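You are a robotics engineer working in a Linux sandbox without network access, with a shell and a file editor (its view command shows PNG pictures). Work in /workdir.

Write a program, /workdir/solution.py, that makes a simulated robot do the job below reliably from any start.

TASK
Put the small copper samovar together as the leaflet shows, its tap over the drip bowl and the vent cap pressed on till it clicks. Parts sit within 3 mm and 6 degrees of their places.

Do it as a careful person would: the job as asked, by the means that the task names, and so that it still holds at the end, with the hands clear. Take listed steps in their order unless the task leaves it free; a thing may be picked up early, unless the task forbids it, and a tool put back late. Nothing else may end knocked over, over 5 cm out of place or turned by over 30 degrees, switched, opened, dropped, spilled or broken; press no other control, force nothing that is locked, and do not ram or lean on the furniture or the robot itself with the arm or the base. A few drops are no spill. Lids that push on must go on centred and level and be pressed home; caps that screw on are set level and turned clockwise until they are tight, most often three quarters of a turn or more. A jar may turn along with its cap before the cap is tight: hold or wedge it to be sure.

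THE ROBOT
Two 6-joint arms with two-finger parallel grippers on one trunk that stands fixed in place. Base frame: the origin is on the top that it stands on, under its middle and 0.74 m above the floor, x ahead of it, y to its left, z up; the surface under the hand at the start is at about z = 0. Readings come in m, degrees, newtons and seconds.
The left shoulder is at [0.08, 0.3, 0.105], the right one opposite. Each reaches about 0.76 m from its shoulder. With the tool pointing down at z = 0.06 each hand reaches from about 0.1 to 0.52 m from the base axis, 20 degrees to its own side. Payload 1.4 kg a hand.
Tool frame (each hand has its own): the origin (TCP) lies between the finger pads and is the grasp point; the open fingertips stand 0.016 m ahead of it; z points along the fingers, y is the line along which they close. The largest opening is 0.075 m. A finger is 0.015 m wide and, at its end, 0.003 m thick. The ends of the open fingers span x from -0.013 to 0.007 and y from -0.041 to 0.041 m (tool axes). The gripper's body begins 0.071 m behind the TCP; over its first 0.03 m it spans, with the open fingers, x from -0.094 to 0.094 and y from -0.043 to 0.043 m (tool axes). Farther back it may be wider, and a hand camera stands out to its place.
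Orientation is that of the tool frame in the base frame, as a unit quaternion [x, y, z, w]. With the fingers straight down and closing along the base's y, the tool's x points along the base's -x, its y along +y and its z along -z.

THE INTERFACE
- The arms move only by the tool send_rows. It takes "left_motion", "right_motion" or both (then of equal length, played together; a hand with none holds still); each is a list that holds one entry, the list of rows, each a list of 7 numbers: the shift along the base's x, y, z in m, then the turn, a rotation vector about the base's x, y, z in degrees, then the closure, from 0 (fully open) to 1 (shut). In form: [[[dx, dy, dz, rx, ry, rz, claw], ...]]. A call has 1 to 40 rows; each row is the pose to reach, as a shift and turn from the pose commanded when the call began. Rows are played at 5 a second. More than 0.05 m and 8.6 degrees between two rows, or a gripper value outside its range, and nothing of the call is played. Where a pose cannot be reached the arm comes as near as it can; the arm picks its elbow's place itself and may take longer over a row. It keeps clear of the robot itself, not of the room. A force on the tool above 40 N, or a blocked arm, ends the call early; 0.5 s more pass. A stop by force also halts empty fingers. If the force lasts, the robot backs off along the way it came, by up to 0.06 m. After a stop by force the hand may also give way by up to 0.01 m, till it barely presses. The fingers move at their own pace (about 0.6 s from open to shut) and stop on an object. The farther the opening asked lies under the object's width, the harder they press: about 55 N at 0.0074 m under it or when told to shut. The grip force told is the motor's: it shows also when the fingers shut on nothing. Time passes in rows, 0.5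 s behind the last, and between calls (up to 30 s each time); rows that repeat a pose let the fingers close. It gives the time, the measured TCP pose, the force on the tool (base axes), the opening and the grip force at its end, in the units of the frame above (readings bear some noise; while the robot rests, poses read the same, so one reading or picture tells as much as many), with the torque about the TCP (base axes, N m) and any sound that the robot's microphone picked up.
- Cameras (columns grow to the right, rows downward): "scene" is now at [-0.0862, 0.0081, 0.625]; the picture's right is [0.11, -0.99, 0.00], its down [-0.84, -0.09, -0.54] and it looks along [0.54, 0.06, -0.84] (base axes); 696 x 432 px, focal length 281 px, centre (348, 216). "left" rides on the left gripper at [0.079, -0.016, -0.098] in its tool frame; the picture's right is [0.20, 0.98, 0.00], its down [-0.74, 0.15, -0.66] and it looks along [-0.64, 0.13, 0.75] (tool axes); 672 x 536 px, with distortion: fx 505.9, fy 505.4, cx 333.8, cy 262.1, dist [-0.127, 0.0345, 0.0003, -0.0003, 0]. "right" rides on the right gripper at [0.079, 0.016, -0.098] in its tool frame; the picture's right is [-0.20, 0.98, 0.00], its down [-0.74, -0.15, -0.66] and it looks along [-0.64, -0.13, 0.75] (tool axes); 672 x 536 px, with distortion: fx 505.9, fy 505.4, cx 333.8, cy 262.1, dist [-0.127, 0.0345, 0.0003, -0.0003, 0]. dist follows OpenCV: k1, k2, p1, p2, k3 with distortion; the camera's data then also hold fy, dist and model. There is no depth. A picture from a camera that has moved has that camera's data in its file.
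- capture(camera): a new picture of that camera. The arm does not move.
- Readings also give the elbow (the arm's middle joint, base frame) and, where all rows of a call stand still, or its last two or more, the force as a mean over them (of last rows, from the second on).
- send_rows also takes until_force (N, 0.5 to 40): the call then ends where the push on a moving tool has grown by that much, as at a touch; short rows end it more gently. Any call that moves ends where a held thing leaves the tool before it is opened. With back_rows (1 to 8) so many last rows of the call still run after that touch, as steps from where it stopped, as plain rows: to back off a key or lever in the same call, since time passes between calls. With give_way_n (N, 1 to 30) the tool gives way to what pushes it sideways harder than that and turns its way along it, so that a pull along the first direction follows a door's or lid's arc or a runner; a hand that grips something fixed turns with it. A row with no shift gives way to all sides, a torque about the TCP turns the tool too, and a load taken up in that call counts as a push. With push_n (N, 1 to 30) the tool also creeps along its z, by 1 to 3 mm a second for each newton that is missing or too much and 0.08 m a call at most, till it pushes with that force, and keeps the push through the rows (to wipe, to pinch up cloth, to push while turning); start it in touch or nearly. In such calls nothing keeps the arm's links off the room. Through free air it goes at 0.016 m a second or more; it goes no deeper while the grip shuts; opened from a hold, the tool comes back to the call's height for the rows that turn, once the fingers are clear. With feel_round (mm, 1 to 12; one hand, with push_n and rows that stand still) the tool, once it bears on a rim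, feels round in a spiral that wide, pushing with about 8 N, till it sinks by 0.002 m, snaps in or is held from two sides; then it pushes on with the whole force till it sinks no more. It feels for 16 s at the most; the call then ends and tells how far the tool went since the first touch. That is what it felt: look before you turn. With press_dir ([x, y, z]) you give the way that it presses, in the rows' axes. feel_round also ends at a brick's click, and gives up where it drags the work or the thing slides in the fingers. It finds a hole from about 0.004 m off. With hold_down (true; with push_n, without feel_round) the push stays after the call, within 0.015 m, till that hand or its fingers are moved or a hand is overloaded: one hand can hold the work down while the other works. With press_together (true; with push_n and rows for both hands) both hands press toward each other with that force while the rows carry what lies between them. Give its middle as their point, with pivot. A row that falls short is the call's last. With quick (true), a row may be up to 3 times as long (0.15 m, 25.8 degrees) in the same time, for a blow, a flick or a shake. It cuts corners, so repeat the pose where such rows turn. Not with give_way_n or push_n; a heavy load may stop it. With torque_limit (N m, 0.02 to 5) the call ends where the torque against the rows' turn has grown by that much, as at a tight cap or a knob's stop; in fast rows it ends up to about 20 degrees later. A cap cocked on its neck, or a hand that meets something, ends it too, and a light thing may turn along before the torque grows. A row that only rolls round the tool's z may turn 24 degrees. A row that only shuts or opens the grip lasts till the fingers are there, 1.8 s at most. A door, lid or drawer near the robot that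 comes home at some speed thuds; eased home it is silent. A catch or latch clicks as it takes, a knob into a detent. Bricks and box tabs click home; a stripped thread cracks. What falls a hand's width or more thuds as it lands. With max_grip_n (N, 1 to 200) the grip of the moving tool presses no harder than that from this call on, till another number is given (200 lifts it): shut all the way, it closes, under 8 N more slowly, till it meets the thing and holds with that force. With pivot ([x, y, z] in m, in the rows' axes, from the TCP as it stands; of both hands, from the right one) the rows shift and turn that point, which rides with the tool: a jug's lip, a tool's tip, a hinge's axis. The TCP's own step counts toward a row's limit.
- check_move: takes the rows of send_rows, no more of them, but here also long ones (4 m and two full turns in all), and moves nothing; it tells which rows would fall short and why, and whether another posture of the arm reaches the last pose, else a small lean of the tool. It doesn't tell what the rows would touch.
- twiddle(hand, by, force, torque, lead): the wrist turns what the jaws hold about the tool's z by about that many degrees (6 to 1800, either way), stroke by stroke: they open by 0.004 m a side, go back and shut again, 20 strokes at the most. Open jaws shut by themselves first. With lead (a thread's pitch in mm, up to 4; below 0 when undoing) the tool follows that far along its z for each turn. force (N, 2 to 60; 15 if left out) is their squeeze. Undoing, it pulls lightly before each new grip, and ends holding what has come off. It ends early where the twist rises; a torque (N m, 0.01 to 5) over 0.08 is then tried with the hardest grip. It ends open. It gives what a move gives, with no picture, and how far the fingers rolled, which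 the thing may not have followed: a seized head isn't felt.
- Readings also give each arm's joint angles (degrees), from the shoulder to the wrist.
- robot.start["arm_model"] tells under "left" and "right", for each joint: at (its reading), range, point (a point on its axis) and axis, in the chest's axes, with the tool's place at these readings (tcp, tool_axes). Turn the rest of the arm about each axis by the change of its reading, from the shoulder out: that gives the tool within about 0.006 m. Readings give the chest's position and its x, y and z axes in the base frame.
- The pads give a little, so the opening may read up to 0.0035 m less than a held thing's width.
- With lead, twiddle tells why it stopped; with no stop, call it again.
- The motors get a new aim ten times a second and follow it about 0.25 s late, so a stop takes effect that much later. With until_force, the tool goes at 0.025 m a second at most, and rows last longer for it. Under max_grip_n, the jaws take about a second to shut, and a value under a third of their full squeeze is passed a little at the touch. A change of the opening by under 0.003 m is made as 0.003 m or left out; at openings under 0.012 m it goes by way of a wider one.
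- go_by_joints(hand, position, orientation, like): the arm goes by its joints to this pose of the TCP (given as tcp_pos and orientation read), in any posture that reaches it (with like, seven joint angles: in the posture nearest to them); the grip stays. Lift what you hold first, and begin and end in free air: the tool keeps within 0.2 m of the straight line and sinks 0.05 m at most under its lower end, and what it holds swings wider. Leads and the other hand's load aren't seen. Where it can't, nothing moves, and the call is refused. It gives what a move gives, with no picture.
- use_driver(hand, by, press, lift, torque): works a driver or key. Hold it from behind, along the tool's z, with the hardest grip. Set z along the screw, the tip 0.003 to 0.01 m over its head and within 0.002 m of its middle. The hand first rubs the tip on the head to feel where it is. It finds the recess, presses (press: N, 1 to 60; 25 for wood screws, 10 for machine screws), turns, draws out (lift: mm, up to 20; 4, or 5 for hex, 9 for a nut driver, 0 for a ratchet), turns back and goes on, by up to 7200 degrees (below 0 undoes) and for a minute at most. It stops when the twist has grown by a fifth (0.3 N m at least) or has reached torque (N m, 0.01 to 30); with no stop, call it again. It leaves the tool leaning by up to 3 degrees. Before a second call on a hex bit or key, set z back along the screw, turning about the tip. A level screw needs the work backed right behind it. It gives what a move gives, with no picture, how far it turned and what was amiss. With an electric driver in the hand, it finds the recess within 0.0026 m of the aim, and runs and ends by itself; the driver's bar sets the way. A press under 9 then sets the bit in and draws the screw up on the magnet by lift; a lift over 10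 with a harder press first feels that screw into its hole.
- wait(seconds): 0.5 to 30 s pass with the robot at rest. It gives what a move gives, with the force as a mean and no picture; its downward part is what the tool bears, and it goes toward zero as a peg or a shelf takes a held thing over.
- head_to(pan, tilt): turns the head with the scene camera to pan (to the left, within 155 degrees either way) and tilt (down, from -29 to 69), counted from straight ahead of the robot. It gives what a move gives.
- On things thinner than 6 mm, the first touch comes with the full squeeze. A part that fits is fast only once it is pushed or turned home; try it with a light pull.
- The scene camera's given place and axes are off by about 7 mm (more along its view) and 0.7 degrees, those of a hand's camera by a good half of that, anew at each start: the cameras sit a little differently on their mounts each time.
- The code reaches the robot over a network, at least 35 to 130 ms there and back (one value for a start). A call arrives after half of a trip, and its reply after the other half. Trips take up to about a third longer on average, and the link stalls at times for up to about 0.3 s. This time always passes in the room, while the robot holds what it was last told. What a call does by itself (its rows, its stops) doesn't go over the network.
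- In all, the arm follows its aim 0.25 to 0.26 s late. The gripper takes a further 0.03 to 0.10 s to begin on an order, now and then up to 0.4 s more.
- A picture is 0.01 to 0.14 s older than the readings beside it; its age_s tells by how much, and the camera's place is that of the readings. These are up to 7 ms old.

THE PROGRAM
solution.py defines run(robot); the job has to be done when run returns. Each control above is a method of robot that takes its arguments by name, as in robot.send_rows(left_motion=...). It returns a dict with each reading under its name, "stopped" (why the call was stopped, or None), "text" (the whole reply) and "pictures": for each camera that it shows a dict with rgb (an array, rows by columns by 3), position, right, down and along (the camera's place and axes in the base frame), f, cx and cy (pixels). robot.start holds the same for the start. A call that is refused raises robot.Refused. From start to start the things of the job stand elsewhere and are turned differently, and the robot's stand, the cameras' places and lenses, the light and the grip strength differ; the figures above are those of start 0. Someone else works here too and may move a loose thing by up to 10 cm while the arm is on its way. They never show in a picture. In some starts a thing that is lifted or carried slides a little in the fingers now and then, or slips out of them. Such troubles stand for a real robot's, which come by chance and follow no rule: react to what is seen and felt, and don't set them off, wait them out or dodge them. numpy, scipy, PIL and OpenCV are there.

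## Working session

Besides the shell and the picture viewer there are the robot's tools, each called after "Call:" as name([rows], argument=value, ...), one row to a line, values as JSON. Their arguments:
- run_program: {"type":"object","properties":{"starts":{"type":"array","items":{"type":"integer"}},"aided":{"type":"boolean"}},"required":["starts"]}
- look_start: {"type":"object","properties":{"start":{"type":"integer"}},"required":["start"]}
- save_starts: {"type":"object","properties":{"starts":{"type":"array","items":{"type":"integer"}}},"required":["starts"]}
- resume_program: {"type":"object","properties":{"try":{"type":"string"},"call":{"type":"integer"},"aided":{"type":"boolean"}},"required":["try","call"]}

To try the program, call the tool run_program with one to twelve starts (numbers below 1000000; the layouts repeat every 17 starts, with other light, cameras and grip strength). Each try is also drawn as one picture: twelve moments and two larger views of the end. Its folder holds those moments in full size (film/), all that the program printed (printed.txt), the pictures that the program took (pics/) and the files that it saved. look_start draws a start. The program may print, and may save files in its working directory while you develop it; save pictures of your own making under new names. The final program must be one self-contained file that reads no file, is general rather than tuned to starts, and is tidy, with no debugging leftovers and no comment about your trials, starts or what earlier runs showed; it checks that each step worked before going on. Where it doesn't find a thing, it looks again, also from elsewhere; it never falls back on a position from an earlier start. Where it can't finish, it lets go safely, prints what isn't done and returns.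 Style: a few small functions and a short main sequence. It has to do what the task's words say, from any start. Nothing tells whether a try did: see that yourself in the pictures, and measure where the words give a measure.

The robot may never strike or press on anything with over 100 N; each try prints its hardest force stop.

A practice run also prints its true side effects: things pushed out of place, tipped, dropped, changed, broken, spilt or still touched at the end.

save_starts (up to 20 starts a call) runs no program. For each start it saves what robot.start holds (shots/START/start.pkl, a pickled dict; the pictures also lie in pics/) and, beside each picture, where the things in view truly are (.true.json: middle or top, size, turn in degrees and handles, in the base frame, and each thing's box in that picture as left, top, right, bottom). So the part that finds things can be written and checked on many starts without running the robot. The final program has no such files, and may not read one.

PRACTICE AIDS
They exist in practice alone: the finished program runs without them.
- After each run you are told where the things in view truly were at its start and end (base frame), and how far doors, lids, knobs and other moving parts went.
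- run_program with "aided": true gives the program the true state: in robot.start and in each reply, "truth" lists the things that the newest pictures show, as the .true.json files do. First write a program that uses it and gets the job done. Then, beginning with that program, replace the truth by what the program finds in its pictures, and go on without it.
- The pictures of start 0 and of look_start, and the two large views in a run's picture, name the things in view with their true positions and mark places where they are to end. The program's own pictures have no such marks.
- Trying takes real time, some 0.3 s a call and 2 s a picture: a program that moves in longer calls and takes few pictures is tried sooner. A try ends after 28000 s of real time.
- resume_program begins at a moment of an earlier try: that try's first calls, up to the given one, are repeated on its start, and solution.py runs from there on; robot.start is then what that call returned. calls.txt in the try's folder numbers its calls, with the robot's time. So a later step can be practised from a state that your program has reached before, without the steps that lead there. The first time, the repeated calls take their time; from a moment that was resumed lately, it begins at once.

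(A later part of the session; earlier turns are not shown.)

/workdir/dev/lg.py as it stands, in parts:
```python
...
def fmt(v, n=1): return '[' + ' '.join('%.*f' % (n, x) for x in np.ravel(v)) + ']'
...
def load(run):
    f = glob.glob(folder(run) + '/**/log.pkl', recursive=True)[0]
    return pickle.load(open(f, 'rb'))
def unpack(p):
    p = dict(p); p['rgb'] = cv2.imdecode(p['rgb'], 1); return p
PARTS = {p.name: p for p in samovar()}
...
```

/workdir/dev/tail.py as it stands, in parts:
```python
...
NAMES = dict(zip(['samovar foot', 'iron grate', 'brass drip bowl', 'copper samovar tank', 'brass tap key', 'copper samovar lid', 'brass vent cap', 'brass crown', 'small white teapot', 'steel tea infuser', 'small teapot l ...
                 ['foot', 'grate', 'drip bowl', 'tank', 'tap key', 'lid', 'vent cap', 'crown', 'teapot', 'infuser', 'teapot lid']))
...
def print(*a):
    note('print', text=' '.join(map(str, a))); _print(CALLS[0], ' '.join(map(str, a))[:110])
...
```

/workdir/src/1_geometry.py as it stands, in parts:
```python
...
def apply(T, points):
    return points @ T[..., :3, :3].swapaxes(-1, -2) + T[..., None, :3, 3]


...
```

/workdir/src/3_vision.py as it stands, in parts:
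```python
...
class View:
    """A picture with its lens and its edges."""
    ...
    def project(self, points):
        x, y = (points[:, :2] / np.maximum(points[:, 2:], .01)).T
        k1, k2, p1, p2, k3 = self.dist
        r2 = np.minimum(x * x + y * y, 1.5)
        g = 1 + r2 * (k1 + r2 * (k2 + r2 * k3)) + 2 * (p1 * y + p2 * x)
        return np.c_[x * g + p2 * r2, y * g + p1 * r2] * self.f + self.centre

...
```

View /workdir/runs/013_start104/film.png

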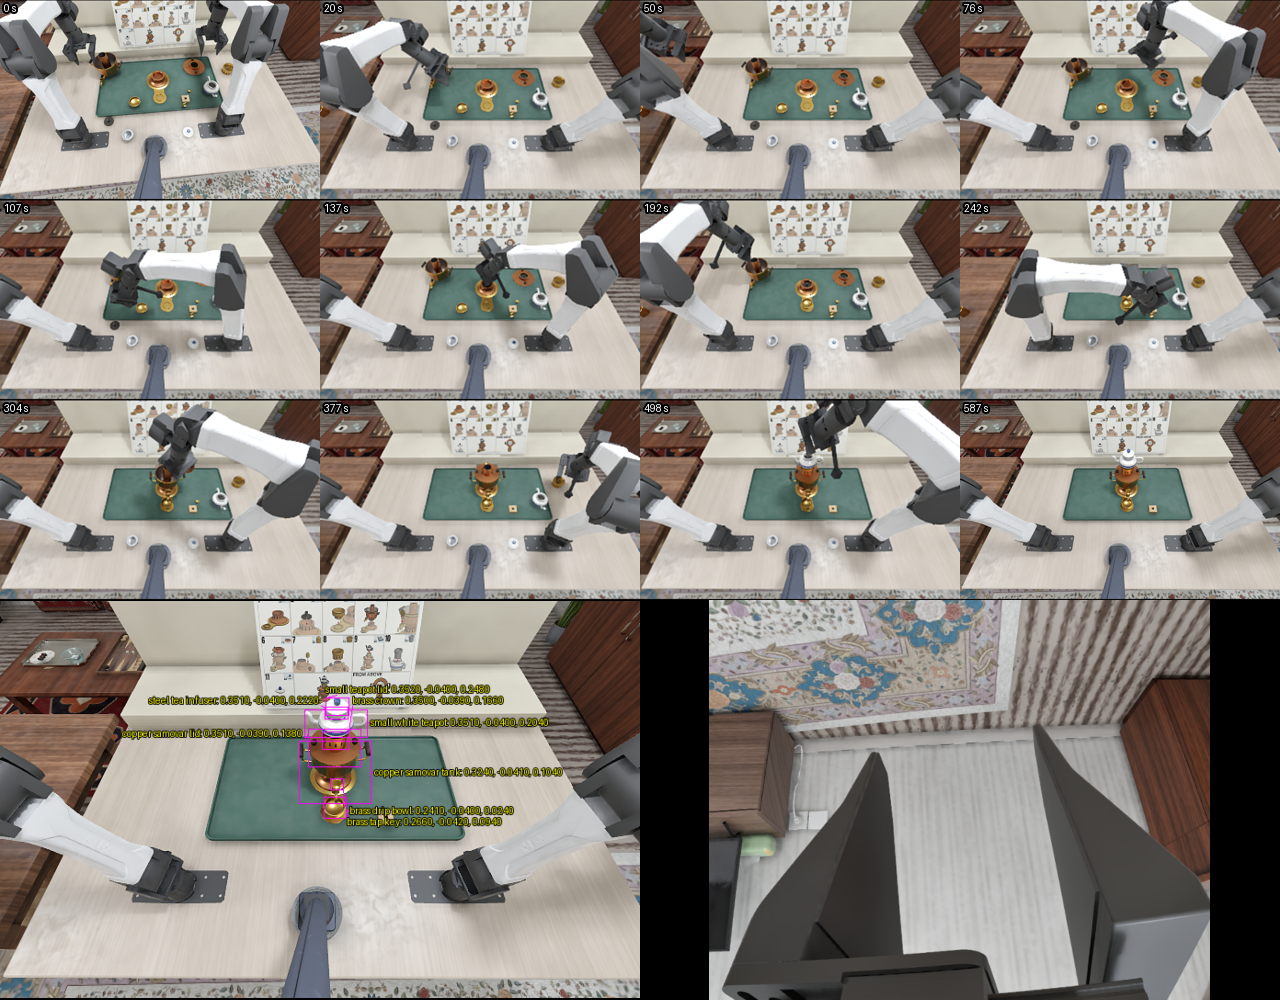

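```bash
cd /workdir/dev; python3 lg.py 013 see | grep -E "FAIL|MOVED|MAKEOUT|facing|<lower|<press|SOUND|inspect|find" | cut -c1-170
```

```text
11  see l vent cap  ok 0.52 inn [4.9 -2.2 -2.0] [-0 0 0] MAKEOUT e-t [2.7 -2.7 -2.0] tilt 0/0
13  see l drip bowl  ok 0.63 inn [-2.0 -3.0 -0.1] [0 -0 0] MAKEOUT e-t [0.6 -1.7 -0.4] tilt 1/0
16  see l tap key  FAIL 0.43 inn [0.6 -2.8 -0.5] [-1 -2 1] MAKEOUT e-t [1.1 0.9 -0.3] tilt 0/0 yaw 0/-158
16  see l vent cap  FAIL 0.00 inn [-0.0 0.0 -0.0] [0 -0 0]  e-t [2.1 -0.4 -0.1] tilt 0/0
28  see r teapot  FAIL 0.00 inn [-0.0 0.0 0.0] [-0 0 -0] MAKEOUT e-t [0.1 -0.9 -0.3] tilt 0/0 yaw 0/92
28  see r vent cap  FAIL 0.00 inn [0.0 0.0 0.0] [0 -0 -0]  e-t [1.0 -1.2 -0.1] tilt 0/0
30  see r drip bowl  FAIL 0.00 inn [0.0 0.0 0.0] [-0 -0 -0]  e-t [-0.0 -0.8 -0.3] tilt 0/0
34 >find grate
34 >inspect grate
36  see r infuser  ok 0.61 inn [-0.4 0.9 0.0] [1 0 -0] MAKEOUT e-t [-2.6 -0.0 -0.8] tilt 1/0
36  see r grate  ok 0.57 inn [-5.1 6.2 -0.8] [0 -0 0] MAKEOUT e-t [-4.2 2.1 -1.8] tilt 1/0
36 >find tank
36 >inspect tank
38 facing {'margin': 64.8, 'yaw': 0}
38  see r tank  ok 0.69 inn [2.4 -1.1 1.6] [-0 -0 -0] MAKEOUT e-t [-0.7 0.4 1.3] tilt 0/0 yaw -16/-16
38 >find tap key
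38 >inspect tap key
40  see r drip bowl  FAIL 0.00 inn [0.0 0.0 0.0] [0 0 0]  e-t [-0.1 -0.5 -0.4] tilt 0/0
40  see r infuser  FAIL 0.39 inn [0.4 0.0 0.0] [-0 0 -0]  e-t [-3.5 0.1 -0.8] tilt 0/0
40  see r teapot lid  ok 0.65 inn [-2.1 0.3 -0.2] [2 1 -0] MAKEOUT e-t [-1.9 -0.9 -0.5] tilt 2/0
40  see r tap key  ok 0.61 inn [-2.1 -1.8 -0.3] [0 1 22] MAKEOUT e-t [-0.8 -0.9 -0.6] tilt 1/0 yaw 22/-158
40 >find lid
40 >inspect lid
42 facing {'margin': 8.1, 'yaw': 92}
42  see r lid  ok 0.75 inn [0.4 -2.5 0.4] [-0 -0 -0] MAKEOUT e-t [0.5 -0.8 -0.5] tilt 0/0 yaw 92/90
42 >find crown
42 >inspect crown
44  see r crown  ok 0.63 inn [1.4 -3.5 2.0] [-0 0 0] MAKEOUT e-t [0.0 -1.6 1.9] tilt 0/0
44 >find teapot
44 >inspect teapot
46 facing {'margin': 90.2, 'yaw': 92}
46  see r teapot  ok 0.66 inn [-0.3 -0.5 1.1] [-0 0 -0] MAKEOUT e-t [-0.2 -1.4 0.8] tilt 0/0 yaw 92/92
69 <lower -0.0012296973062062774
77  see l grate  FAIL 0.40 inn [-0.1 -0.8 0.5] [0 -0 -0]  e-t [0.5 -0.1 -1.1] tilt 0/0
79  see l grate  FAIL 0.39 inn [-0.0 -0.6 0.4] [0 0 -0]  e-t [0.4 -0.1 -1.1] tilt 0/0
84  see l grate  FAIL 0.39 inn [-0.5 -0.8 0.7] [0 -0 -0]  e-t [0.6 0.0 -1.1] tilt 0/0
88  see l grate  FAIL 0.39 inn [-0.2 0.1 -0.1] [-0 0 -0]  e-t [0.0 -0.7 -0.6] tilt 0/0
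88  see l vent cap  FAIL 0.00 inn [0.0 -0.0 0.0] [0 0 0]  e-t [-0.2 -1.0 -0.4] tilt 0/0
93 <lower 0.0002995875482365764
96  see l teapot  FAIL 0.31 inn [-0.1 -0.1 0.4] [0 0 0]  e-t [-0.2 -1.1 0.1] tilt 0/0 yaw 92/92
96  see l vent cap  FAIL 0.00 inn [0.0 0.0 -0.0] [0 0 -0]  e-t [-0.2 -0.9 -0.4] tilt 0/0
108  see l foot  FAIL 0.00/0.00 inn [-0.0 -0.0 0.0] [-0 -0 0]  e-t [-0.0 -1.0 -0.2] tilt 0/0 yaw -0/0
110  see l foot  FAIL 0.00/0.00 inn [0.0 -0.0 0.0] [-0 -0 0]  e-t [-0.1 -0.8 -0.2] tilt 0/0 yaw 0/0
110 >inspect tank
123 <lower 0.00016753382111692194
126 >inspect tank
128  see l grate  FAIL 0.00 inn [0.0 -0.0 0.0] [-0 0 -0]  e-t [-0.5 -0.4 -0.6] tilt 0/0
141  see l lid  FAIL 0.00 inn [0.0 0.0 0.0] [0 -0 0]  e-t [0.3 -0.8 -1.1] tilt 0/0 yaw 90/90
141  see l grate  FAIL 0.00 inn [-0.0 0.0 0.0] [-0 0 0]  e-t [-0.4 -0.6 -0.6] tilt 0/0
143  see l lid  FAIL 0.00 inn [0.0 -0.0 0.0] [0 0 0]  e-t [0.3 -0.8 -1.1] tilt 0/0 yaw 90/90
143  see l grate  FAIL 0.00 inn [-0.0 -0.0 0.0] [-0 0 -0]  e-t [-0.5 -0.8 -0.6] tilt 0/0
152 <lower -0.0017555578007186629
155  see l lid  FAIL 0.00 inn [0.0 0.0 0.0] [0 -0 -0]  e-t [0.3 -0.8 -1.1] tilt 0/0 yaw 90/90
155  see l grate  FAIL 0.00 inn [0.0 0.0 0.0] [0 0 -0]  e-t [0.1 0.1 -0.6] tilt 0/0
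159  see r crown  FAIL 0.00 inn [0.0 0.0 0.0] [-0 -0 -0]  e-t [0.6 -1.4 0.1] tilt 0/0
170  see r foot  FAIL 0.00 inn [-0.0 -0.0 0.0] [0 0 0]  e-t [-0.2 -0.3 -0.2] tilt 0/0 yaw 0/0
170  see r drip bowl  FAIL 0.00 inn [0.0 -0.0 0.0] [0 0 -0]  e-t [0.4 -1.1 -0.9] tilt 0/0
170  see r grate  FAIL 0.00 inn [-0.0 -0.0 0.0] [0 -0 0]  e-t [-0.4 0.2 -0.6] tilt 0/0
170  see r teapot lid  FAIL 0.00 inn [0.0 0.0 0.0] [-0 -0 0]  e-t [-0.7 -0.6 -0.3] tilt 0/0
170  see r tap key  FAIL 0.00 inn [0.0 -0.0 0.0] [0 0 0]  e-t [-0.3 0.6 -0.1] tilt 0/0 yaw -1/179
172  see r foot  FAIL 0.00 inn [0.0 0.0 0.0] [0 -0 -0]  e-t [-0.5 0.0 -0.2] tilt 0/0 yaw 0/0
172  see r grate  FAIL 0.00 inn [0.0 -0.0 0.0] [0 0 -0]  e-t [-0.5 0.2 -0.6] tilt 0/0
172  see r teapot lid  FAIL 0.00 inn [0.0 0.0 0.0] [0 -0 -0]  e-t [-0.7 -0.6 -0.3] tilt 0/0
172  see r tap key  FAIL 0.00 inn [0.0 0.0 0.0] [0 -0 -0]  e-t [-0.4 0.6 -0.1] tilt 0/0 yaw -1/179
184 <lower -0.0001993869672387294
187  see r grate  FAIL 0.00 inn [0.0 -0.0 0.0] [0 -0 -0]  e-t [-0.4 0.5 -0.7] tilt 0/0
190  see r grate  FAIL 0.00 inn [-0.0 0.0 0.0] [0 -0 -0]  e-t [-0.1 0.3 -0.7] tilt 0/0
205 <lower 8.067477104048426e-05
211 SOUND ['heard: snap']
212 <press True
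229  see r tank  ok 0.70/0.75 inn [-1.2 -1.5 -0.3] [-0 -0 -0] MOVED e-t [-1.5 -1.0 -0.4] tilt 0/0 yaw 1/2
229  see r vent cap  FAIL 0.00 inn [-0.0 0.0 0.0] [0 0 0]  e-t [-0.3 -0.6 -0.7] tilt 0/0
237 <lower 0.00023997646731821476
240  see r vent cap  FAIL 0.00 inn [0.0 -0.0 -0.0] [-0 0 -0]  e-t [1.4 -0.6 -0.7] tilt 0/0
242  see r tank  FAIL 0.25 inn [-0.2 0.1 0.2] [-0 -0 -0]  e-t [0.4 -0.6 -0.4] tilt 0/0 yaw 2/2
242  see r lid  FAIL 0.00 inn [0.0 0.0 -0.0] [0 0 -0]  e-t [-0.0 -1.0 -0.8] tilt 0/0 yaw 1/2
242  see r crown  FAIL 0.00 inn [0.0 0.0 -0.0] [0 0 0]  e-t [0.6 -1.5 -0.3] tilt 0/0
242  see r grate  FAIL 0.00 inn [0.0 0.0 0.0] [0 -0 -0]  e-t [0.8 -0.4 -0.7] tilt 0/0
242  see r vent cap  FAIL 0.00 inn [-0.0 0.0 -0.0] [-0 0 -0]  e-t [0.8 -0.7 -0.7] tilt 0/0
244  see r tank  FAIL 0.00 inn [0.0 0.0 0.0] [0 0 0]  e-t [0.2 -0.6 -0.4] tilt 0/0 yaw 2/2
244  see r grate  FAIL 0.00 inn [-0.0 0.0 0.0] [0 -0 -0]  e-t [0.6 -0.4 -0.7] tilt 0/0
251  see r tank  FAIL 0.35 inn [-0.1 0.0 0.2] [0 0 -0]  e-t [0.3 -0.6 -0.4] tilt 0/0 yaw 2/2
251  see r lid  FAIL 0.00 inn [-0.0 0.0 -0.0] [-0 0 -0]  e-t [-0.2 -1.0 -0.8] tilt 0/0 yaw 1/2
251  see r grate  FAIL 0.00 inn [-0.0 0.0 -0.0] [0 0 -0]  e-t [0.6 -0.4 -0.7] tilt 0/0
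251  see r vent cap  FAIL 0.00 inn [-0.0 0.0 -0.0] [0 0 0]  e-t [0.6 -0.6 -0.7] tilt 0/0
253  see r teapot HELD ok 0.19/0.65 inn [0.3 -0.3 -3.9] [-0 -0 -0] MOVED e-t [-0.6 -2.3 0.9] tilt 0/1 yaw -30/-29
263 <lower 0.0006334303760030802
290 <lower 0.00017025679504353852
293 >inspect teapot
295  see r vent cap  FAIL 0.00 inn [-0.0 0.0 -0.0] [0 0 0]  e-t [-0.1 0.1 -0.8] tilt 0/0
320 <lower -8.169675082519978e-06
344 <lower 0.00025951731974760417
```

Call:
save_starts(starts=[200,201,202,203,204,205,206,207,208,209,210,211,212,213,214,215,216])

```text
shots/200: start.pkl, pics/000_scene.true.json, pics/000_right.true.json, pics/000_left.true.json
shots/201: start.pkl, pics/000_scene.true.json, pics/000_right.true.json, pics/000_left.true.json
shots/202: start.pkl, pics/000_scene.true.json, pics/000_right.true.json, pics/000_left.true.json
shots/203: start.pkl, pics/000_scene.true.json, pics/000_right.true.json, pics/000_left.true.json
shots/204: start.pkl, pics/000_scene.true.json, pics/000_right.true.json, pics/000_left.true.json
shots/205: start.pkl, pics/000_scene.true.json, pics/000_right.true.json, pics/000_left.true.json
shots/206: start.pkl, pics/000_scene.true.json, pics/000_right.true.json, pics/000_left.true.json
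shots/207: start.pkl, pics/000_scene.true.json, pics/000_right.true.json, pics/000_left.true.json
shots/208: start.pkl, pics/000_scene.true.json, pics/000_right.true.json, pics/000_left.true.json
shots/209: start.pkl, pics/000_scene.true.json, pics/000_right.true.json, pics/000_left.true.json
shots/210: start.pkl, pics/000_scene.true.json, pics/000_right.true.json, pics/000_left.true.json
shots/211: start.pkl, pics/000_scene.true.json, pics/000_right.true.json, pics/000_left.true.json
shots/212: start.pkl, pics/000_scene.true.json, pics/000_right.true.json, pics/000_left.true.json
shots/213: start.pkl, pics/000_scene.true.json, pics/000_right.true.json, pics/000_left.true.json
shots/214: start.pkl, pics/000_scene.true.json, pics/000_right.true.json, pics/000_left.true.json
shots/215: start.pkl, pics/000_scene.true.json, pics/000_right.true.json, pics/000_left.true.json
shots/216: start.pkl, pics/000_scene.true.json, pics/000_right.true.json, pics/000_left.true.json
```

```bash
cd /workdir/dev; cat > data.py <<'EOF'
from lg import *
import json
def scenes(shots=True):
    """name, start dict, scene picture, truth, parked"""
    for run in sorted(glob.glob('/workdir/runs/01[0-9]*')+glob.glob('/workdir/runs/0[2-9][0-9]*')):
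        if '011' in run or not glob.glob(run+'/**/log.pkl',recursive=True): continue
        L=load(run); st=dict(L[0][4]); st['pictures']={c:unpack(p) for c,p in st['pictures'].items()}
        for e in L:
            if e[0]=='call' and e[2]=='capture' and e[3]['camera']=='scene':
                if e[4].get('truth'): yield run.split('/')[-1],st,unpack(e[4]['pictures']['scene']),{NAMES.get(t['name'],t['name']):t for t in e[4]['truth']},True
                break
    for d in sorted(glob.glob('/workdir/shots/*'),key=lambda d:int(d.split('/')[-1])) if shots else []:
        st=pickle.load(open(d+'/start.pkl','rb'))
        yield d.split('/')[-1],st,st['pictures']['scene'],{NAMES.get(t['name'],t['name']):t for t in json.load(open(d+'/pics/000_scene.true.json'))['things']},False
EOF
cat > col.py <<'EOF'
from data import *
rows={n:[] for n in PARTS}; F={n:[] for n in list(PARTS)+['tray','table']}
for name,st,pic,T,parked in scenes():
    v=View(pic); g=np.array([(x,y,0) for x in np.arange(.05,.55,.01) for y in np.arange(-.45,.45,.01)])
    px=np.int32(np.clip(v.project(apply(inv(v.T),g)),0,v.size-1)); c=v.rgb[px[:,1],px[:,0]]
    table=np.median(c[c.sum(1)>np.percentile(c.sum(1),70)],0)
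    r,gr,b=np.log((v.rgb+8)/(table+8)).transpose(2,0,1); f=np.dstack([(r+gr+b)/3,r-b,gr-(r+b)/2])
    t=T['green tray']['centre']; on=(abs(g[:,:2]-t[:2])<(.14,.28)).all(1); F['tray'].append(np.median(f[px[on,1],px[on,0]],0)); F['table'].append(table)
    for n in PARTS:
        if n in T:
            l,tp,rr,bt=T[n]['box']; w,h=rr-l,bt-tp; F[n].append(np.median(f[tp+h//4:bt-h//4+1,l+w//4:rr-w//4+1].reshape(-1,3),0))
            s=max(w,h)+8; rows[n].append(cv2.resize(cv2.getRectSubPix(v.rgb,(s,s),((l+rr)/2,(tp+bt)/2)),(70,70),interpolation=cv2.INTER_CUBIC))
for n,a in F.items(): print(n,len(a),'p5',fmt(np.percentile(a,5,0),2),'med',fmt(np.median(a,0),2),'p95',fmt(np.percentile(a,95,0),2))
cv2.imwrite('/tmp/m.png',np.vstack([np.hstack(r[-20:]) for r in rows.values()])[...,::-1])
EOF
python3 col.py
```

```text
Traceback (most recent call last):
  File "/workdir/dev/col.py", line 8, in <module>
    t=T['green tray']['centre']; on=(abs(g[:,:2]-t[:2])<(.14,.28)).all(1); F['tray'].append(np.median(f[px[on,1],px[on,0]],0)); F['table'].append(table)
      ~^^^^^^^^^^^^^^
KeyError: 'green tray'
```

View /tmp/m.png

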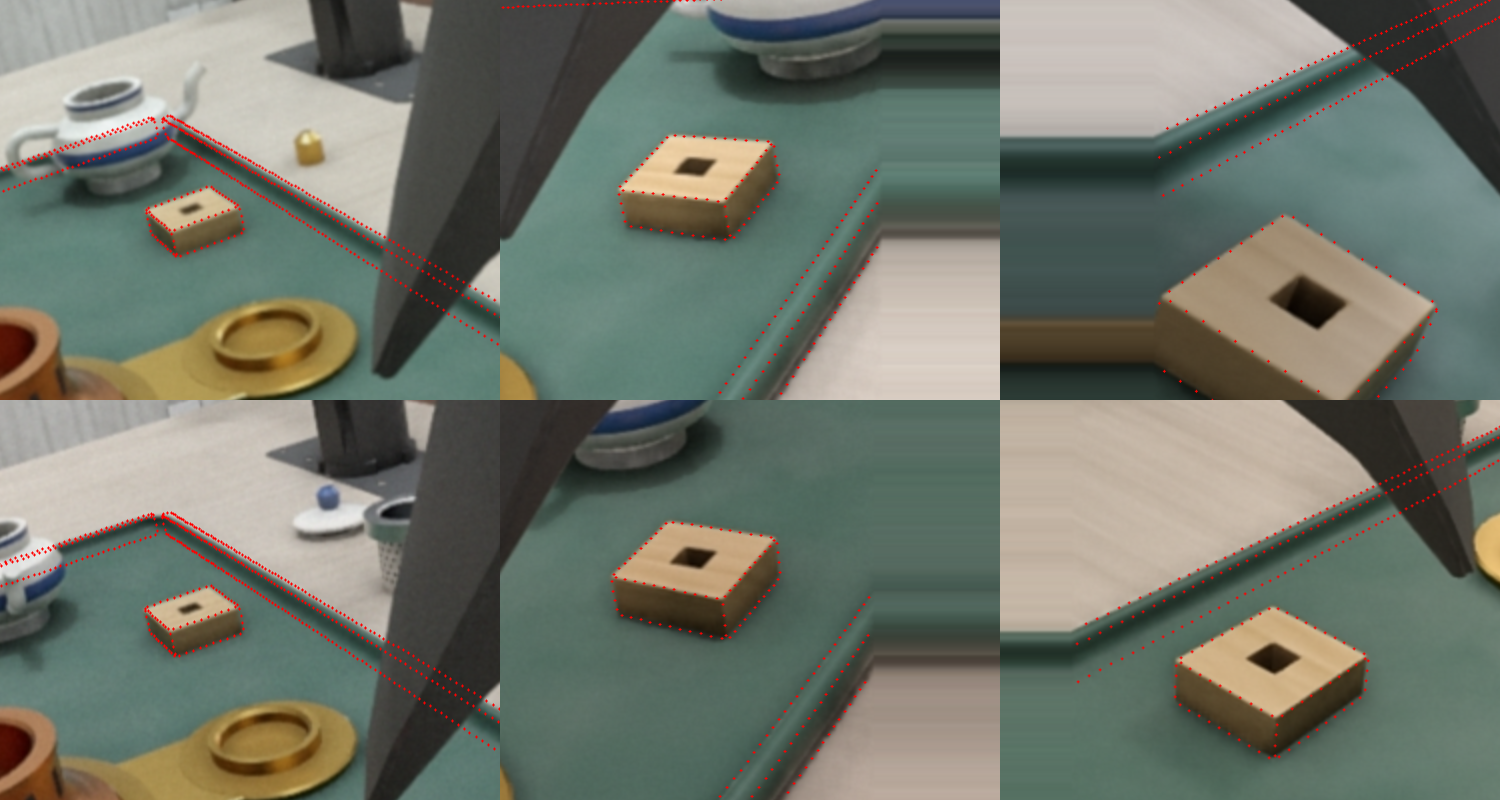

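```bash
cd /workdir/dev; sed -i "s/t=T\['green tray'\]\['centre'\];/t=T.get('green tray',T['foot'])['centre'];/" col.py; python3 col.py
```

```text
Traceback (most recent call last):
  File "/workdir/dev/col.py", line 8, in <module>
    t=T.get('green tray',T['foot'])['centre']; on=(abs(g[:,:2]-t[:2])<(.14,.28)).all(1); F['tray'].append(np.median(f[px[on,1],px[on,0]],0)); F['table'].append(table)
                         ~^^^^^^^^
KeyError: 'foot'
```

View /tmp/m.png

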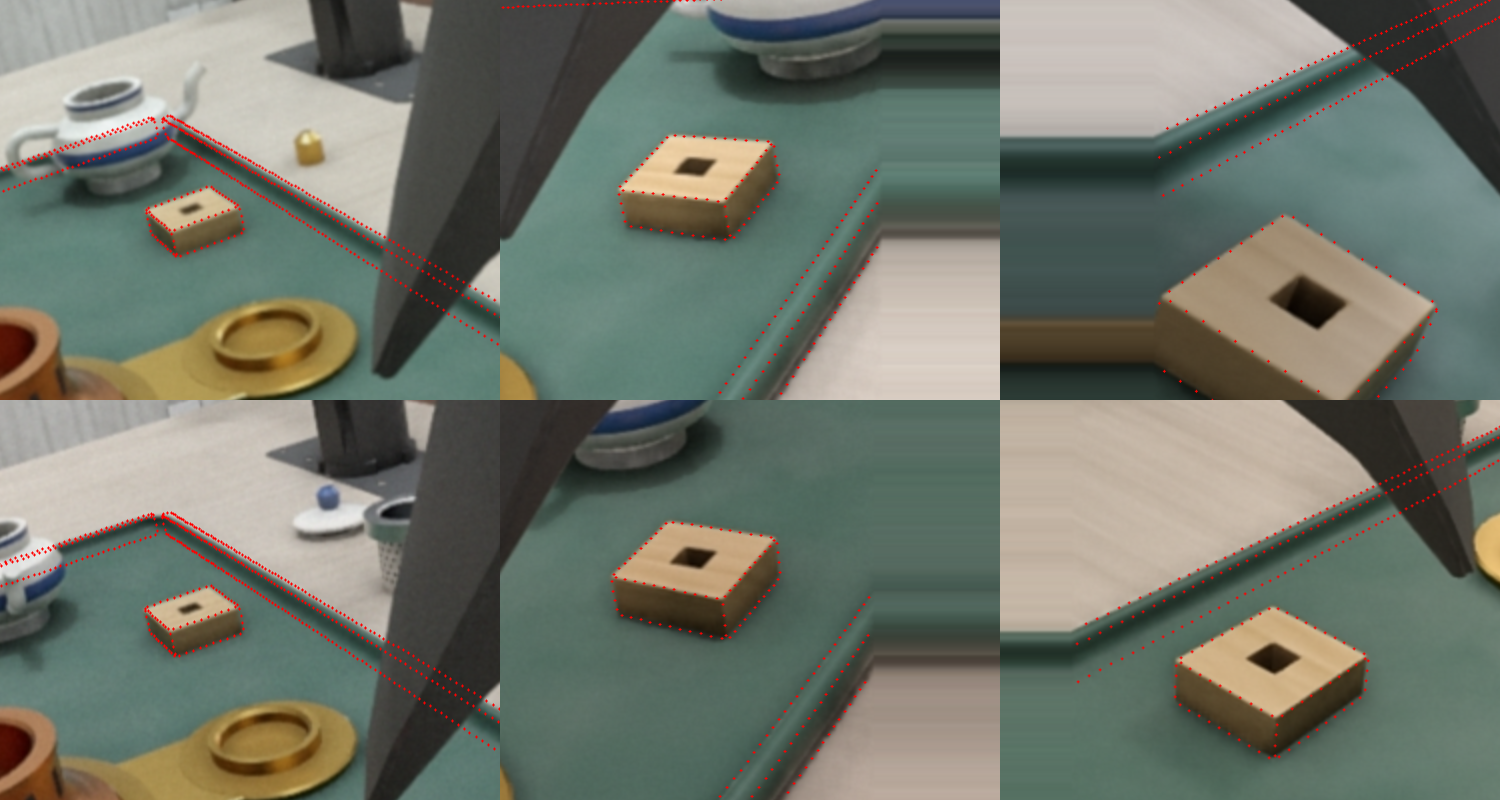

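```bash
cd /workdir && ls && wc -l src/*.py dev/*.py && cat build.sh && cat src/1_geometry.py src/2_parts.py
```

```text
__pycache__
build.sh
dev
pics
runs
shots
show_true.py
solution.py
src
start0
   202 src/1_geometry.py
   143 src/2_parts.py
   144 src/3_vision.py
   177 src/4_arm.py
   135 src/5_belief.py
   184 src/6_plan.py
   138 src/7_eyes.py
   174 src/8_job.py
    12 src/9_main.py
    13 dev/aided.py
    51 dev/arm0.py
    71 dev/ba.py
    29 dev/base0.py
    26 dev/best.py
    22 dev/cal0.py
    22 dev/cal1.py
    37 dev/cal2.py
    14 dev/col.py
    12 dev/crop.py
    15 dev/d1.py
    14 dev/data.py
     8 dev/ed.py
    10 dev/f0.py
     9 dev/f1.py
    63 dev/f2.py
    30 dev/flex.py
     5 dev/flex2.py
    36 dev/furn.py
   152 dev/geo.py
    49 dev/kin.py
    66 dev/lg.py
    68 dev/match.py
    57 dev/models.py
    16 dev/mont.py
    13 dev/moves.py
    14 dev/ov.py
    45 dev/plansim.py
    72 dev/replay.py
    61 dev/shapefit.py
    53 dev/shapes.py
    14 dev/stiff.py
    27 dev/sv.py
    17 dev/t1.py
    77 dev/tail.py
  2597 total
#!/bin/bash
# build.sh [dev files...]: src/*.py + given dev files -> solution.py
cd /workdir; cat src/[0-9]*.py > solution.py; for f in "$@"; do cat dev/$f.py >> solution.py; done; python3 -m py_compile solution.py
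"""Puts the small copper samovar together, in the order of its leaflet.

Every part has a small solid model whose outline is fitted to the pictures. One Kalman filter holds where the parts
are and how far each arm and hand camera lies from its readings. A planner picks the hand, the grip and the way.
Lengths are in m (models in mm), angles in radians, and poses are 4 x 4 matrices in the base frame.
"""
from collections import namedtuple

import cv2
import numpy as np
from numpy.linalg import inv, norm
from scipy.linalg import block_diag
from scipy.sparse.csgraph import dijkstra
from scipy.spatial import ConvexHull, cKDTree
from scipy.spatial.transform import Rotation

MM, DEG = 1e-3, np.pi / 180
X, Y, Z = range(3)


class Trouble(Exception):
    """A step did not work out."""


# ---------------------------------------------------------------- poses

def unit(v):
    return v / np.maximum(norm(v, axis=-1, keepdims=True), 1e-12)


def pose(p=(0, 0, 0), R=np.eye(3)):
    T = np.zeros(np.broadcast_shapes(np.shape(p)[:-1], np.shape(R)[:-2]) + (4, 4))
    T[..., :3, :3], T[..., :3, 3], T[..., 3, 3] = R, p, 1
    return T


def shift(x=0., y=0., z=0.):
    return pose(np.stack(np.broadcast_arrays(x, y, z), -1))


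def turn(axis, angle):
    T = shift(np.zeros(np.shape(angle)))
    i, j = (axis + 1) % 3, (axis + 2) % 3
    T[..., i, i] = T[..., j, j] = np.cos(angle)
    T[..., j, i], T[..., i, j] = np.sin(angle), -np.sin(angle)
    return T


def apply(T, points):
    return points @ T[..., :3, :3].swapaxes(-1, -2) + T[..., None, :3, 3]


def nudge(step):
    """The pose for a shift and a rotation vector; twist undoes it."""
    return pose(step[..., :3], Rotation.from_rotvec(step[..., 3:]).as_matrix())


def twist(T):
    return np.concatenate([T[..., :3, 3], Rotation.from_matrix(T[..., :3, :3]).as_rotvec()], -1)


def adjoint(T):
    """Carries small twists out of the frame T."""
    R = T[:3, :3]
    return np.block([[R, np.cross(T[:3, 3], R.T).T], [0 * R, R]])


def spread(mm, degrees):
    """The covariance of a pose, from its standard deviations."""
    return np.diag(np.r_[np.ones(3) * mm * MM, np.ones(3) * degrees * DEG] ** 2)


def yaw_of(T):
    return np.arctan2(T[1, 0] - T[0, 1], T[0, 0] + T[1, 1])


def tilt_of(T):
    return np.arccos(np.clip(T[..., 2, 2], -1, 1))


def upright(T):
    return pose(T[:3, 3]) @ turn(Z, yaw_of(T))


# ---------------------------------------------------------------- solids

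def ring(radius, step):
    a = np.linspace(0, 2 * np.pi, max(8, int(2 * np.pi * radius / step)), endpoint=False)
    return np.c_[np.cos(a), np.sin(a), 0 * a]


def between(a, b, step):
    n = max(1, round(norm(b - a) / step))
    return a + np.outer((np.arange(n) + .5) / n, b - a)


class Lathe:
    """A turned solid. Its profile (r, z) runs counterclockwise; a third number says whether that ring shows."""

    def __init__(self, profile, at=(0, 0, 0), axis=(0, 0, 1)):
        self.rz = np.array([p[:2] for p in profile]) * MM
        z = unit(np.array(axis, float))
        x = unit(np.cross([0, 1, 0] if abs(z[1]) < .9 else [0, 0, 1], z))
        self.T = pose(np.array(at) * MM, np.c_[x, np.cross(z, x), z])
        self.back = inv(self.T)
        self.run = np.diff(self.rz, axis=0)
        self.normal = unit(self.run[:, ::-1] * [1, -1])
        bend = (self.normal[1:] * self.normal[:-1]).sum(1)
        self.shows = [p[2] if len(p) > 2 else b < .82 for p, b in zip(profile[1:], bend)]

    def cloud(self, step):
        rings = np.vstack([self.rz] + [between(a, b, step) for a, b in zip(self.rz, self.rz[1:])])
        return apply(self.T, np.vstack([ring(r, step) * r + [0, 0, z] for r, z in rings]))

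    def edges(self, eye, step):
        """Points and directions of the lines that face the eye."""
        e = apply(self.back, eye)[0]
        points, ways = [], []
        for i, (r, z) in enumerate(self.rz[1:-1]):
            u = ring(r, step)
            a, b = (nr * (u @ e - r) + nz * (e[2] - z) > 0 for nr, nz in self.normal[i:i + 2])
            u = u[a | b if self.shows[i] else a ^ b]
            points.append(u * r + [0, 0, z])
            ways.append(u[:, [1, 0, 2]] * [-1, 1, 0])
        for (r, z), (dr, dz), (nr, nz) in zip(self.rz, self.run, self.normal):
            cos = (nr * r + nz * (z - e[2])) / max(nr * norm(e[:2]), 1e-9)
            if nr > .05 and abs(cos) < .97 and np.hypot(dr, dz) > step / 2:
                for a in np.arctan2(e[1], e[0]) + np.arccos(cos) * np.array([1, -1]):
                    u = np.array([np.cos(a), np.sin(a), 0])
                    start, way = r * u + [0, 0, z], dr * u + [0, 0, dz]
                    points.append(between(start, start + way, step))
                    ways.append(unit(way) + 0 * points[-1])
        return apply(self.T, np.vstack(points)), np.vstack(ways) @ self.T[:3, :3].T

    def hit(self, eye, points):
        """How far along each ray from the eye to a point the solid is first met (1 is at the point)."""
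        e = apply(self.back, eye)[0]
        v = (apply(self.back, points) - e)[:, None]
        (nr, nz), (r0, z0) = self.normal.T, self.rz[:-1].T
        k0, k1 = nr * r0 - nz * (e[2] - z0), -nz * v[..., 2]
        a = nr ** 2 * (v[..., :2] ** 2).sum(-1) - k1 ** 2
        b = nr ** 2 * (v[..., :2] @ e[:2]) - k0 * k1
        root = np.sqrt(np.maximum(b * b - a * (nr ** 2 * (e[:2] @ e[:2]) - k0 ** 2), 0))
        t = np.array([-b + root, -b - root]) / np.where(abs(a) < 1e-14, 1e-14, a)
        met = e + t[..., None] * v
        dr, dz = np.hypot(met[..., 0], met[..., 1]) - r0, met[..., 2] - z0
        along = (dr * self.run[:, 0] + dz * self.run[:, 1]) / (self.run ** 2).sum(1)
        real = (t > 0) & (along >= 0) & (along <= 1) & (abs(nr * dr + nz * dz) < 1e-6)
        return np.where(real, t, np.inf).min((0, 2))


class Block:
    """The convex hull of some corners; one that isn't drawn only hides what lies behind it."""

    def __init__(self, corners, drawn=True):
        hull = ConvexHull(np.array(corners) * MM)
        self.corners, self.faces, self.planes = hull.points, hull.simplices, hull.equations
        self.lines = [(np.delete(face, k), i, j) for i, face in enumerate(self.faces)
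                      for k, j in enumerate(hull.neighbors[i])
                      if drawn and i < j and self.planes[i, :3] @ self.planes[j, :3] < .9995]

    def cloud(self, step):
        faces = self.corners[self.faces]
        return np.vstack([self.corners] + [between(a, p, step) for a, b, c in faces for p in between(b, c, step)])

    def edges(self, eye, step):
        front = self.planes @ np.r_[eye, 1] > 0
        points, ways = [np.zeros((0, 3))], [np.zeros((0, 3))]
        for (a, b), i, j in self.lines:
            if front[i] ^ front[j] or front[i] and self.planes[i, :3] @ self.planes[j, :3] < .5:
                points.append(between(self.corners[a], self.corners[b], step))
                ways.append(unit(self.corners[b] - self.corners[a]) + 0 * points[-1])
        return np.vstack(points), np.vstack(ways)

    def hit(self, eye, points):
        rate = (points - eye) @ self.planes[:, :3].T
        t = -(self.planes @ np.r_[eye, 1]) / np.where(abs(rate) < 1e-12, 1e-12, rate)
        enter, leave = np.where(rate < 0, t, -np.inf).max(1), np.where(rate >= 0, t, np.inf).min(1)
        return np.where((enter < leave) & (enter > 0), enter, np.inf)


def box(xs, ys, zs, drawn=False):
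    return Block([(x, y, z) for x in xs for y in ys for z in zs], drawn)


def tube(radius, *path):
    lengths = norm(np.diff(path, axis=0), axis=1)
    return [Lathe([(0, 0), (radius, 0, 0), (radius, n, 0), (0, n)], a, np.subtract(b, a))
            for a, b, n in zip(path, path[1:], lengths)]


def hidden(solids, eye, points):
    limit = 1 - .7 * MM / norm(points - eye, axis=1)
    return np.any([solid.hit(eye, points) < limit for solid in solids], 0)


def cloud(solids, step):
    """Points on the surface, about one in each cube of that size."""
    points = np.vstack([solid.cloud(step) for solid in solids])
    return points[np.unique(np.round(points / step), axis=0, return_index=True)[1]]


# ---------------------------------------------------------------- the samovar's parts

TRAY_FLOOR, WIDEST = 6 * MM, 75 * MM
HEADINGS = np.arange(24) * 15 * DEG
TURNS = turn(Z, HEADINGS)


class Part:
    """A part's frame stands at the middle of its underside; on the finished samovar all x axes point to the back.

    It sits at seat on its parent and first meets it entry above that. It is taken across width (for each of the
    HEADINGS, 0 where it can't be), with the fingertips at one of the heights in tips, and it is the same after each
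    1 / folds of a turn.
    """

    def __init__(self, name, solids, parent=None, seat=(0, 0, 0), entry=0, width=0, tips=(0,), folds=len(HEADINGS),
                 lying=0, snap=0):
        self.name, self.solids, self.parent, self.folds = name, solids, parent, folds
        self.seat, self.entry, self.snap = np.array(seat) * MM, entry * MM, snap * MM
        self.widths = np.resize(width, len(HEADINGS)) * MM
        self.gaps = np.minimum(self.widths + 13 * MM, WIDEST)
        self.cloud, self.sparse = cloud(solids, 2.5 * MM), cloud(solids, 12 * MM)
        self.middle = np.array([0, 0, self.cloud[:, 2].max() / 2])
        self.radius = norm(self.cloud[:, :2], axis=1).max()
        self.turns = TURNS[::len(HEADINGS) // folds]
        pitch, tip = (grid.ravel() for grid in np.meshgrid(np.arange(-30, 81, 10) * DEG, np.array(tips) * MM))
        side = abs(np.sin(pitch)) * MM
        grips = shift(z=tip + side * (6 + 4 * np.cos(pitch))) @ turn(Y, np.pi - pitch) @ shift(z=4 * side - 14 * MM)
        self.grips = TURNS @ grips[:, None]
        self.awkward = ((pitch - 15 * DEG) / (35 * DEG)) ** 2 + (tip > tip[0])
        self.doubt = np.zeros((6, 6))
        self.T, self.base, self.sure, self.flat, self.decoys = None, None, False, False, []
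        self.leans = np.r_[[shift()], pose(self.middle) @ TURNS[::4] @ turn(Y, 13 * DEG) @ inv(TURNS[::4])
                           @ pose(-self.middle)]
        self.rests = np.r_[self.leans, TURNS[1:12] if folds == 2 else np.zeros((0, 4, 4))]
        if lying:
            self.rests = np.r_[self.rests, TURNS @ shift(z=lying * MM) @ turn(Y, np.pi / 2) @ pose(-self.middle)]

    def where(self):
        """Its pose T counts from its base: the arm that holds it, the parent that it sits on, or nothing."""
        return self.base.where() @ self.T if self.base else self.T

    @property
    def held(self):
        return self.base not in (None, self.parent)

    @property
    def seated(self):
        return self.base is self.parent

    def home(self):
        """Where it belongs: on its parent as that now stands, and turned like the foot."""
        if not self.parent:
            return upright(self.T)
        under = self.parent.home()
        return pose(apply(self.parent.where() if self.parent.seated else under, self.seat)[0], under[:3, :3])

    def stray(self, mm, degrees, rise=.3, tilt=.2):
        """A covariance for its pose; a turn that can't be seen is left out."""
        return spread(np.r_[mm, mm, rise], np.r_[tilt, tilt, degrees if self.folds < len(HEADINGS) else 0])


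def foot_solids():
    return [Lathe([(0, 0), (62, 0), (62, 3.3), (49.2, 3.3), (48, 8.1, 1), (34.2, 14.9, 0), (31.2, 21.8, 0),
                   (31.2, 41.1, 0), (33, 43.4), (25.8, 43.4, 1), (24.3, 41.6, 1), (24.3, 22), (0, 22)]),
            Lathe([(0, 0), (34, 0), (34, 3.3), (20.3, 3.3), (20.3, 9.1), (19.8, 9.1), (17.6, 7.5), (17.6, 3.3),
                   (0, 3.3)], (-108, 0, 0)),
            box((-50, -85), (-26, 26), (0, 4.8))]


def tank_solids():
    solids = [Lathe([(0, 0), (24.2, 0), (24.2, 5), (44.2, 19.3, 0), (53.4, 35.9, 0), (56.1, 53, 0), (56.1, 79.2),
                     (58.6, 79.2), (58.6, 89.5), (54.9, 89.5), (54.9, 50), (40, 25), (19.8, 25), (19.8, 125.5, 0),
                     (16.7, 127.6, 1), (16.7, 60), (0, 60)]),
              Lathe([(0, 25.3), (9.8, 25.3), (9.8, 45.1), (6.2, 45.1, 1), (5, 43.7, 1), (5, 32), (0, 32)], (-84, 0, 0)),
              *tube(3.9, (-50, 0, 36.1), (-78, 0, 36.1)),
              *tube(3.7, (-90, 0, 33.3), (-101.6, 0, 30.9), (-107.2, 0, 27.9), (-107.2, 0, 16.2))]
    for y in (1, -1):
        solids.append(Lathe([(0, -19), (5.5, -19), (5.5, 19), (0, 19)], (0, 78.9 * y, 76.7), (1, 0, 0)))
        for x in (17, -17):
            solids += tube(2.2, (x, 53 * y, 55.1), (x, 74.6 * y, 59.7), (x, 78.9 * y, 73))
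    return solids


def key_solids():
    corners = np.arange(7) * 2 * np.pi / 7
    return [Lathe([(0, 0), (3.6, 0), (4.5, 1.8), (4.5, 14), (8.9, 14), (8.9, 16.9), (3, 19.9), (0, 19.9)]),
            Block([(x, 14.6 * np.sin(a), 30.8 + 12.6 * np.cos(a)) for x in (-2.8, 2.8) for a in corners])]


def lid_solids():
    knob = [(0, 8), (2.4, 8), (6.7, 15.8, 0), (7, 22.1), (2.8, 26.3), (0, 26.3)]
    return [Lathe([(20.5, 23.4), (20.5, 0), (54, 0), (54, 5.4), (60, 5.4), (60, 8.4), (26, 10.4), (26, 23.4),
                   (20.5, 23.4), (20.5, 0)]),
            Lathe(knob, (0, 47, 0)), Lathe(knob, (0, -47, 0)),
            Lathe([(0, 8), (4, 8), (4, 16.7), (0, 16.7)], (43, 0, 0))]


def teapot_solids():
    return [Lathe([(0, 0), (22, 0), (22, 7.7), (30.6, 15.3, 0), (36.7, 23, 1), (36.6, 31.4, 1), (34, 39.3, 0),
                   (23, 45.3), (23, 51.2, 1), (23, 54.6, 1), (23, 55.4, 0), (19.6, 55.4), (18.5, 54, 0), (18.5, 43.6),
                   (30, 30), (0, 12)]),
            *tube(4.4, (0, 33, 22.3), (0, 49.7, 29.6), (0, 54.3, 45.3), (0, 62, 51.3)),
            *tube(3.9, (0, -28, 41), (0, -51.5, 45.3), (0, -58.9, 40.3), (0, -60.2, 29.5), (0, -55.1, 21.5),
                  (0, -33, 17.4))]


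def samovar():
    """The parts in the leaflet's order."""
    foot = Part('foot', foot_solids(), folds=1)
    grate = Part('grate', [Lathe([(0, 0), (23, 0), (23, 3.8), (6, 3.8), (6, 20.8), (5, 22), (0, 22)])],
                 foot, (0, 0, 22), entry=22, width=12, tips=(8, 13))
    bowl = Part('drip bowl', [Lathe([(0, 0), (15.8, 0), (15.8, 6.8), (27, 13.4), (27, 25.3), (24.4, 25.3), (24.4, 12.6),
                                     (0, 10)])],
                foot, (-108, 0, 4), entry=6, width=54, tips=(10, 15))
    tank = Part('tank', tank_solids(), foot, (0, 0, 34), entry=10, width=39.6, tips=(94, 106), folds=1)
    key = Part('tap key', key_solids(), tank, (-84, 0, 32), entry=14, width=[28, 0, 0, 0, 0, 0, 5.6, 0, 0, 0, 0, 0],
               tips=(21, 28), folds=2, lying=6)
    lid = Part('lid', lid_solids(), tank, (0, 0, 84), entry=44, width=52, tips=(12,), folds=1)
    cap = Part('vent cap', [Lathe([(0, 0), (7.6, 0), (7.6, 13.8), (3, 18), (0, 18)])],
               lid, (43, 0, 9), entry=8, width=15.2, tips=(4, 7), lying=7.6, snap=3)
    crown = Part('crown', [Lathe([(16.2, 28), (16.2, 20), (21.4, 20), (21.4, 0), (25.8, 0), (25.8, 20, 0), (29.8, 26),
                                  (29.8, 35.9), (24.8, 35.9), (23, 33.8), (23, 28), (16.2, 28), (16.2, 20)])],
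                 tank, (0, 0, 108), entry=20, width=59.6, tips=(20, 25))
    teapot = Part('teapot', teapot_solids(), crown, (0, 0, 28), entry=8, width=46, tips=(46.5,), folds=1)
    infuser = Part('infuser', [Lathe([(0, 0), (17.1, 0), (17.8, .6), (17.8, 29.4), (23, 29.4), (23, 38.4), (16, 38.4),
                                      (14.8, 36.2), (14.8, 2.7), (0, 2.7)])],
                   teapot, (0, 0, 26), entry=30, width=46, tips=(30.5,))
    top = Part('teapot lid', [Lathe([(0, 0), (13.5, 0), (13.5, 5.6), (23, 5.6), (23, 7.6), (5.8, 13), (6.8, 22.5),
                                     (3.9, 25.5), (0, 25.5)])],
               infuser, (0, 0, 33), entry=6, width=13.6, tips=(13,))
    return [foot, grate, bowl, tank, key, lid, cap, crown, teapot, infuser, top]


def furniture():
    """The tray's rim, the wooden block on it, and the ledge with the leaflet, from the tray's middle."""
    rim = [box((x - 4, x + 4), (-310, 310), (0, 15)) for x in (-161, 161)]
    rim += [box((-165, 165), (y - 4, y + 4), (0, 15)) for y in (-306, 306)]
    leaflet = Block([(x, y, z) for x, z in ((225, 60), (245, 60), (420, 325)) for y in (-260, 260)])
    return np.vstack([cloud(rim + [box((-129, -91), (-144, -107), (0, 21))], 3 * MM),
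                      cloud([box((205, 260), (-600, 600), (0, 65)), leaflet], 12 * MM)])
```

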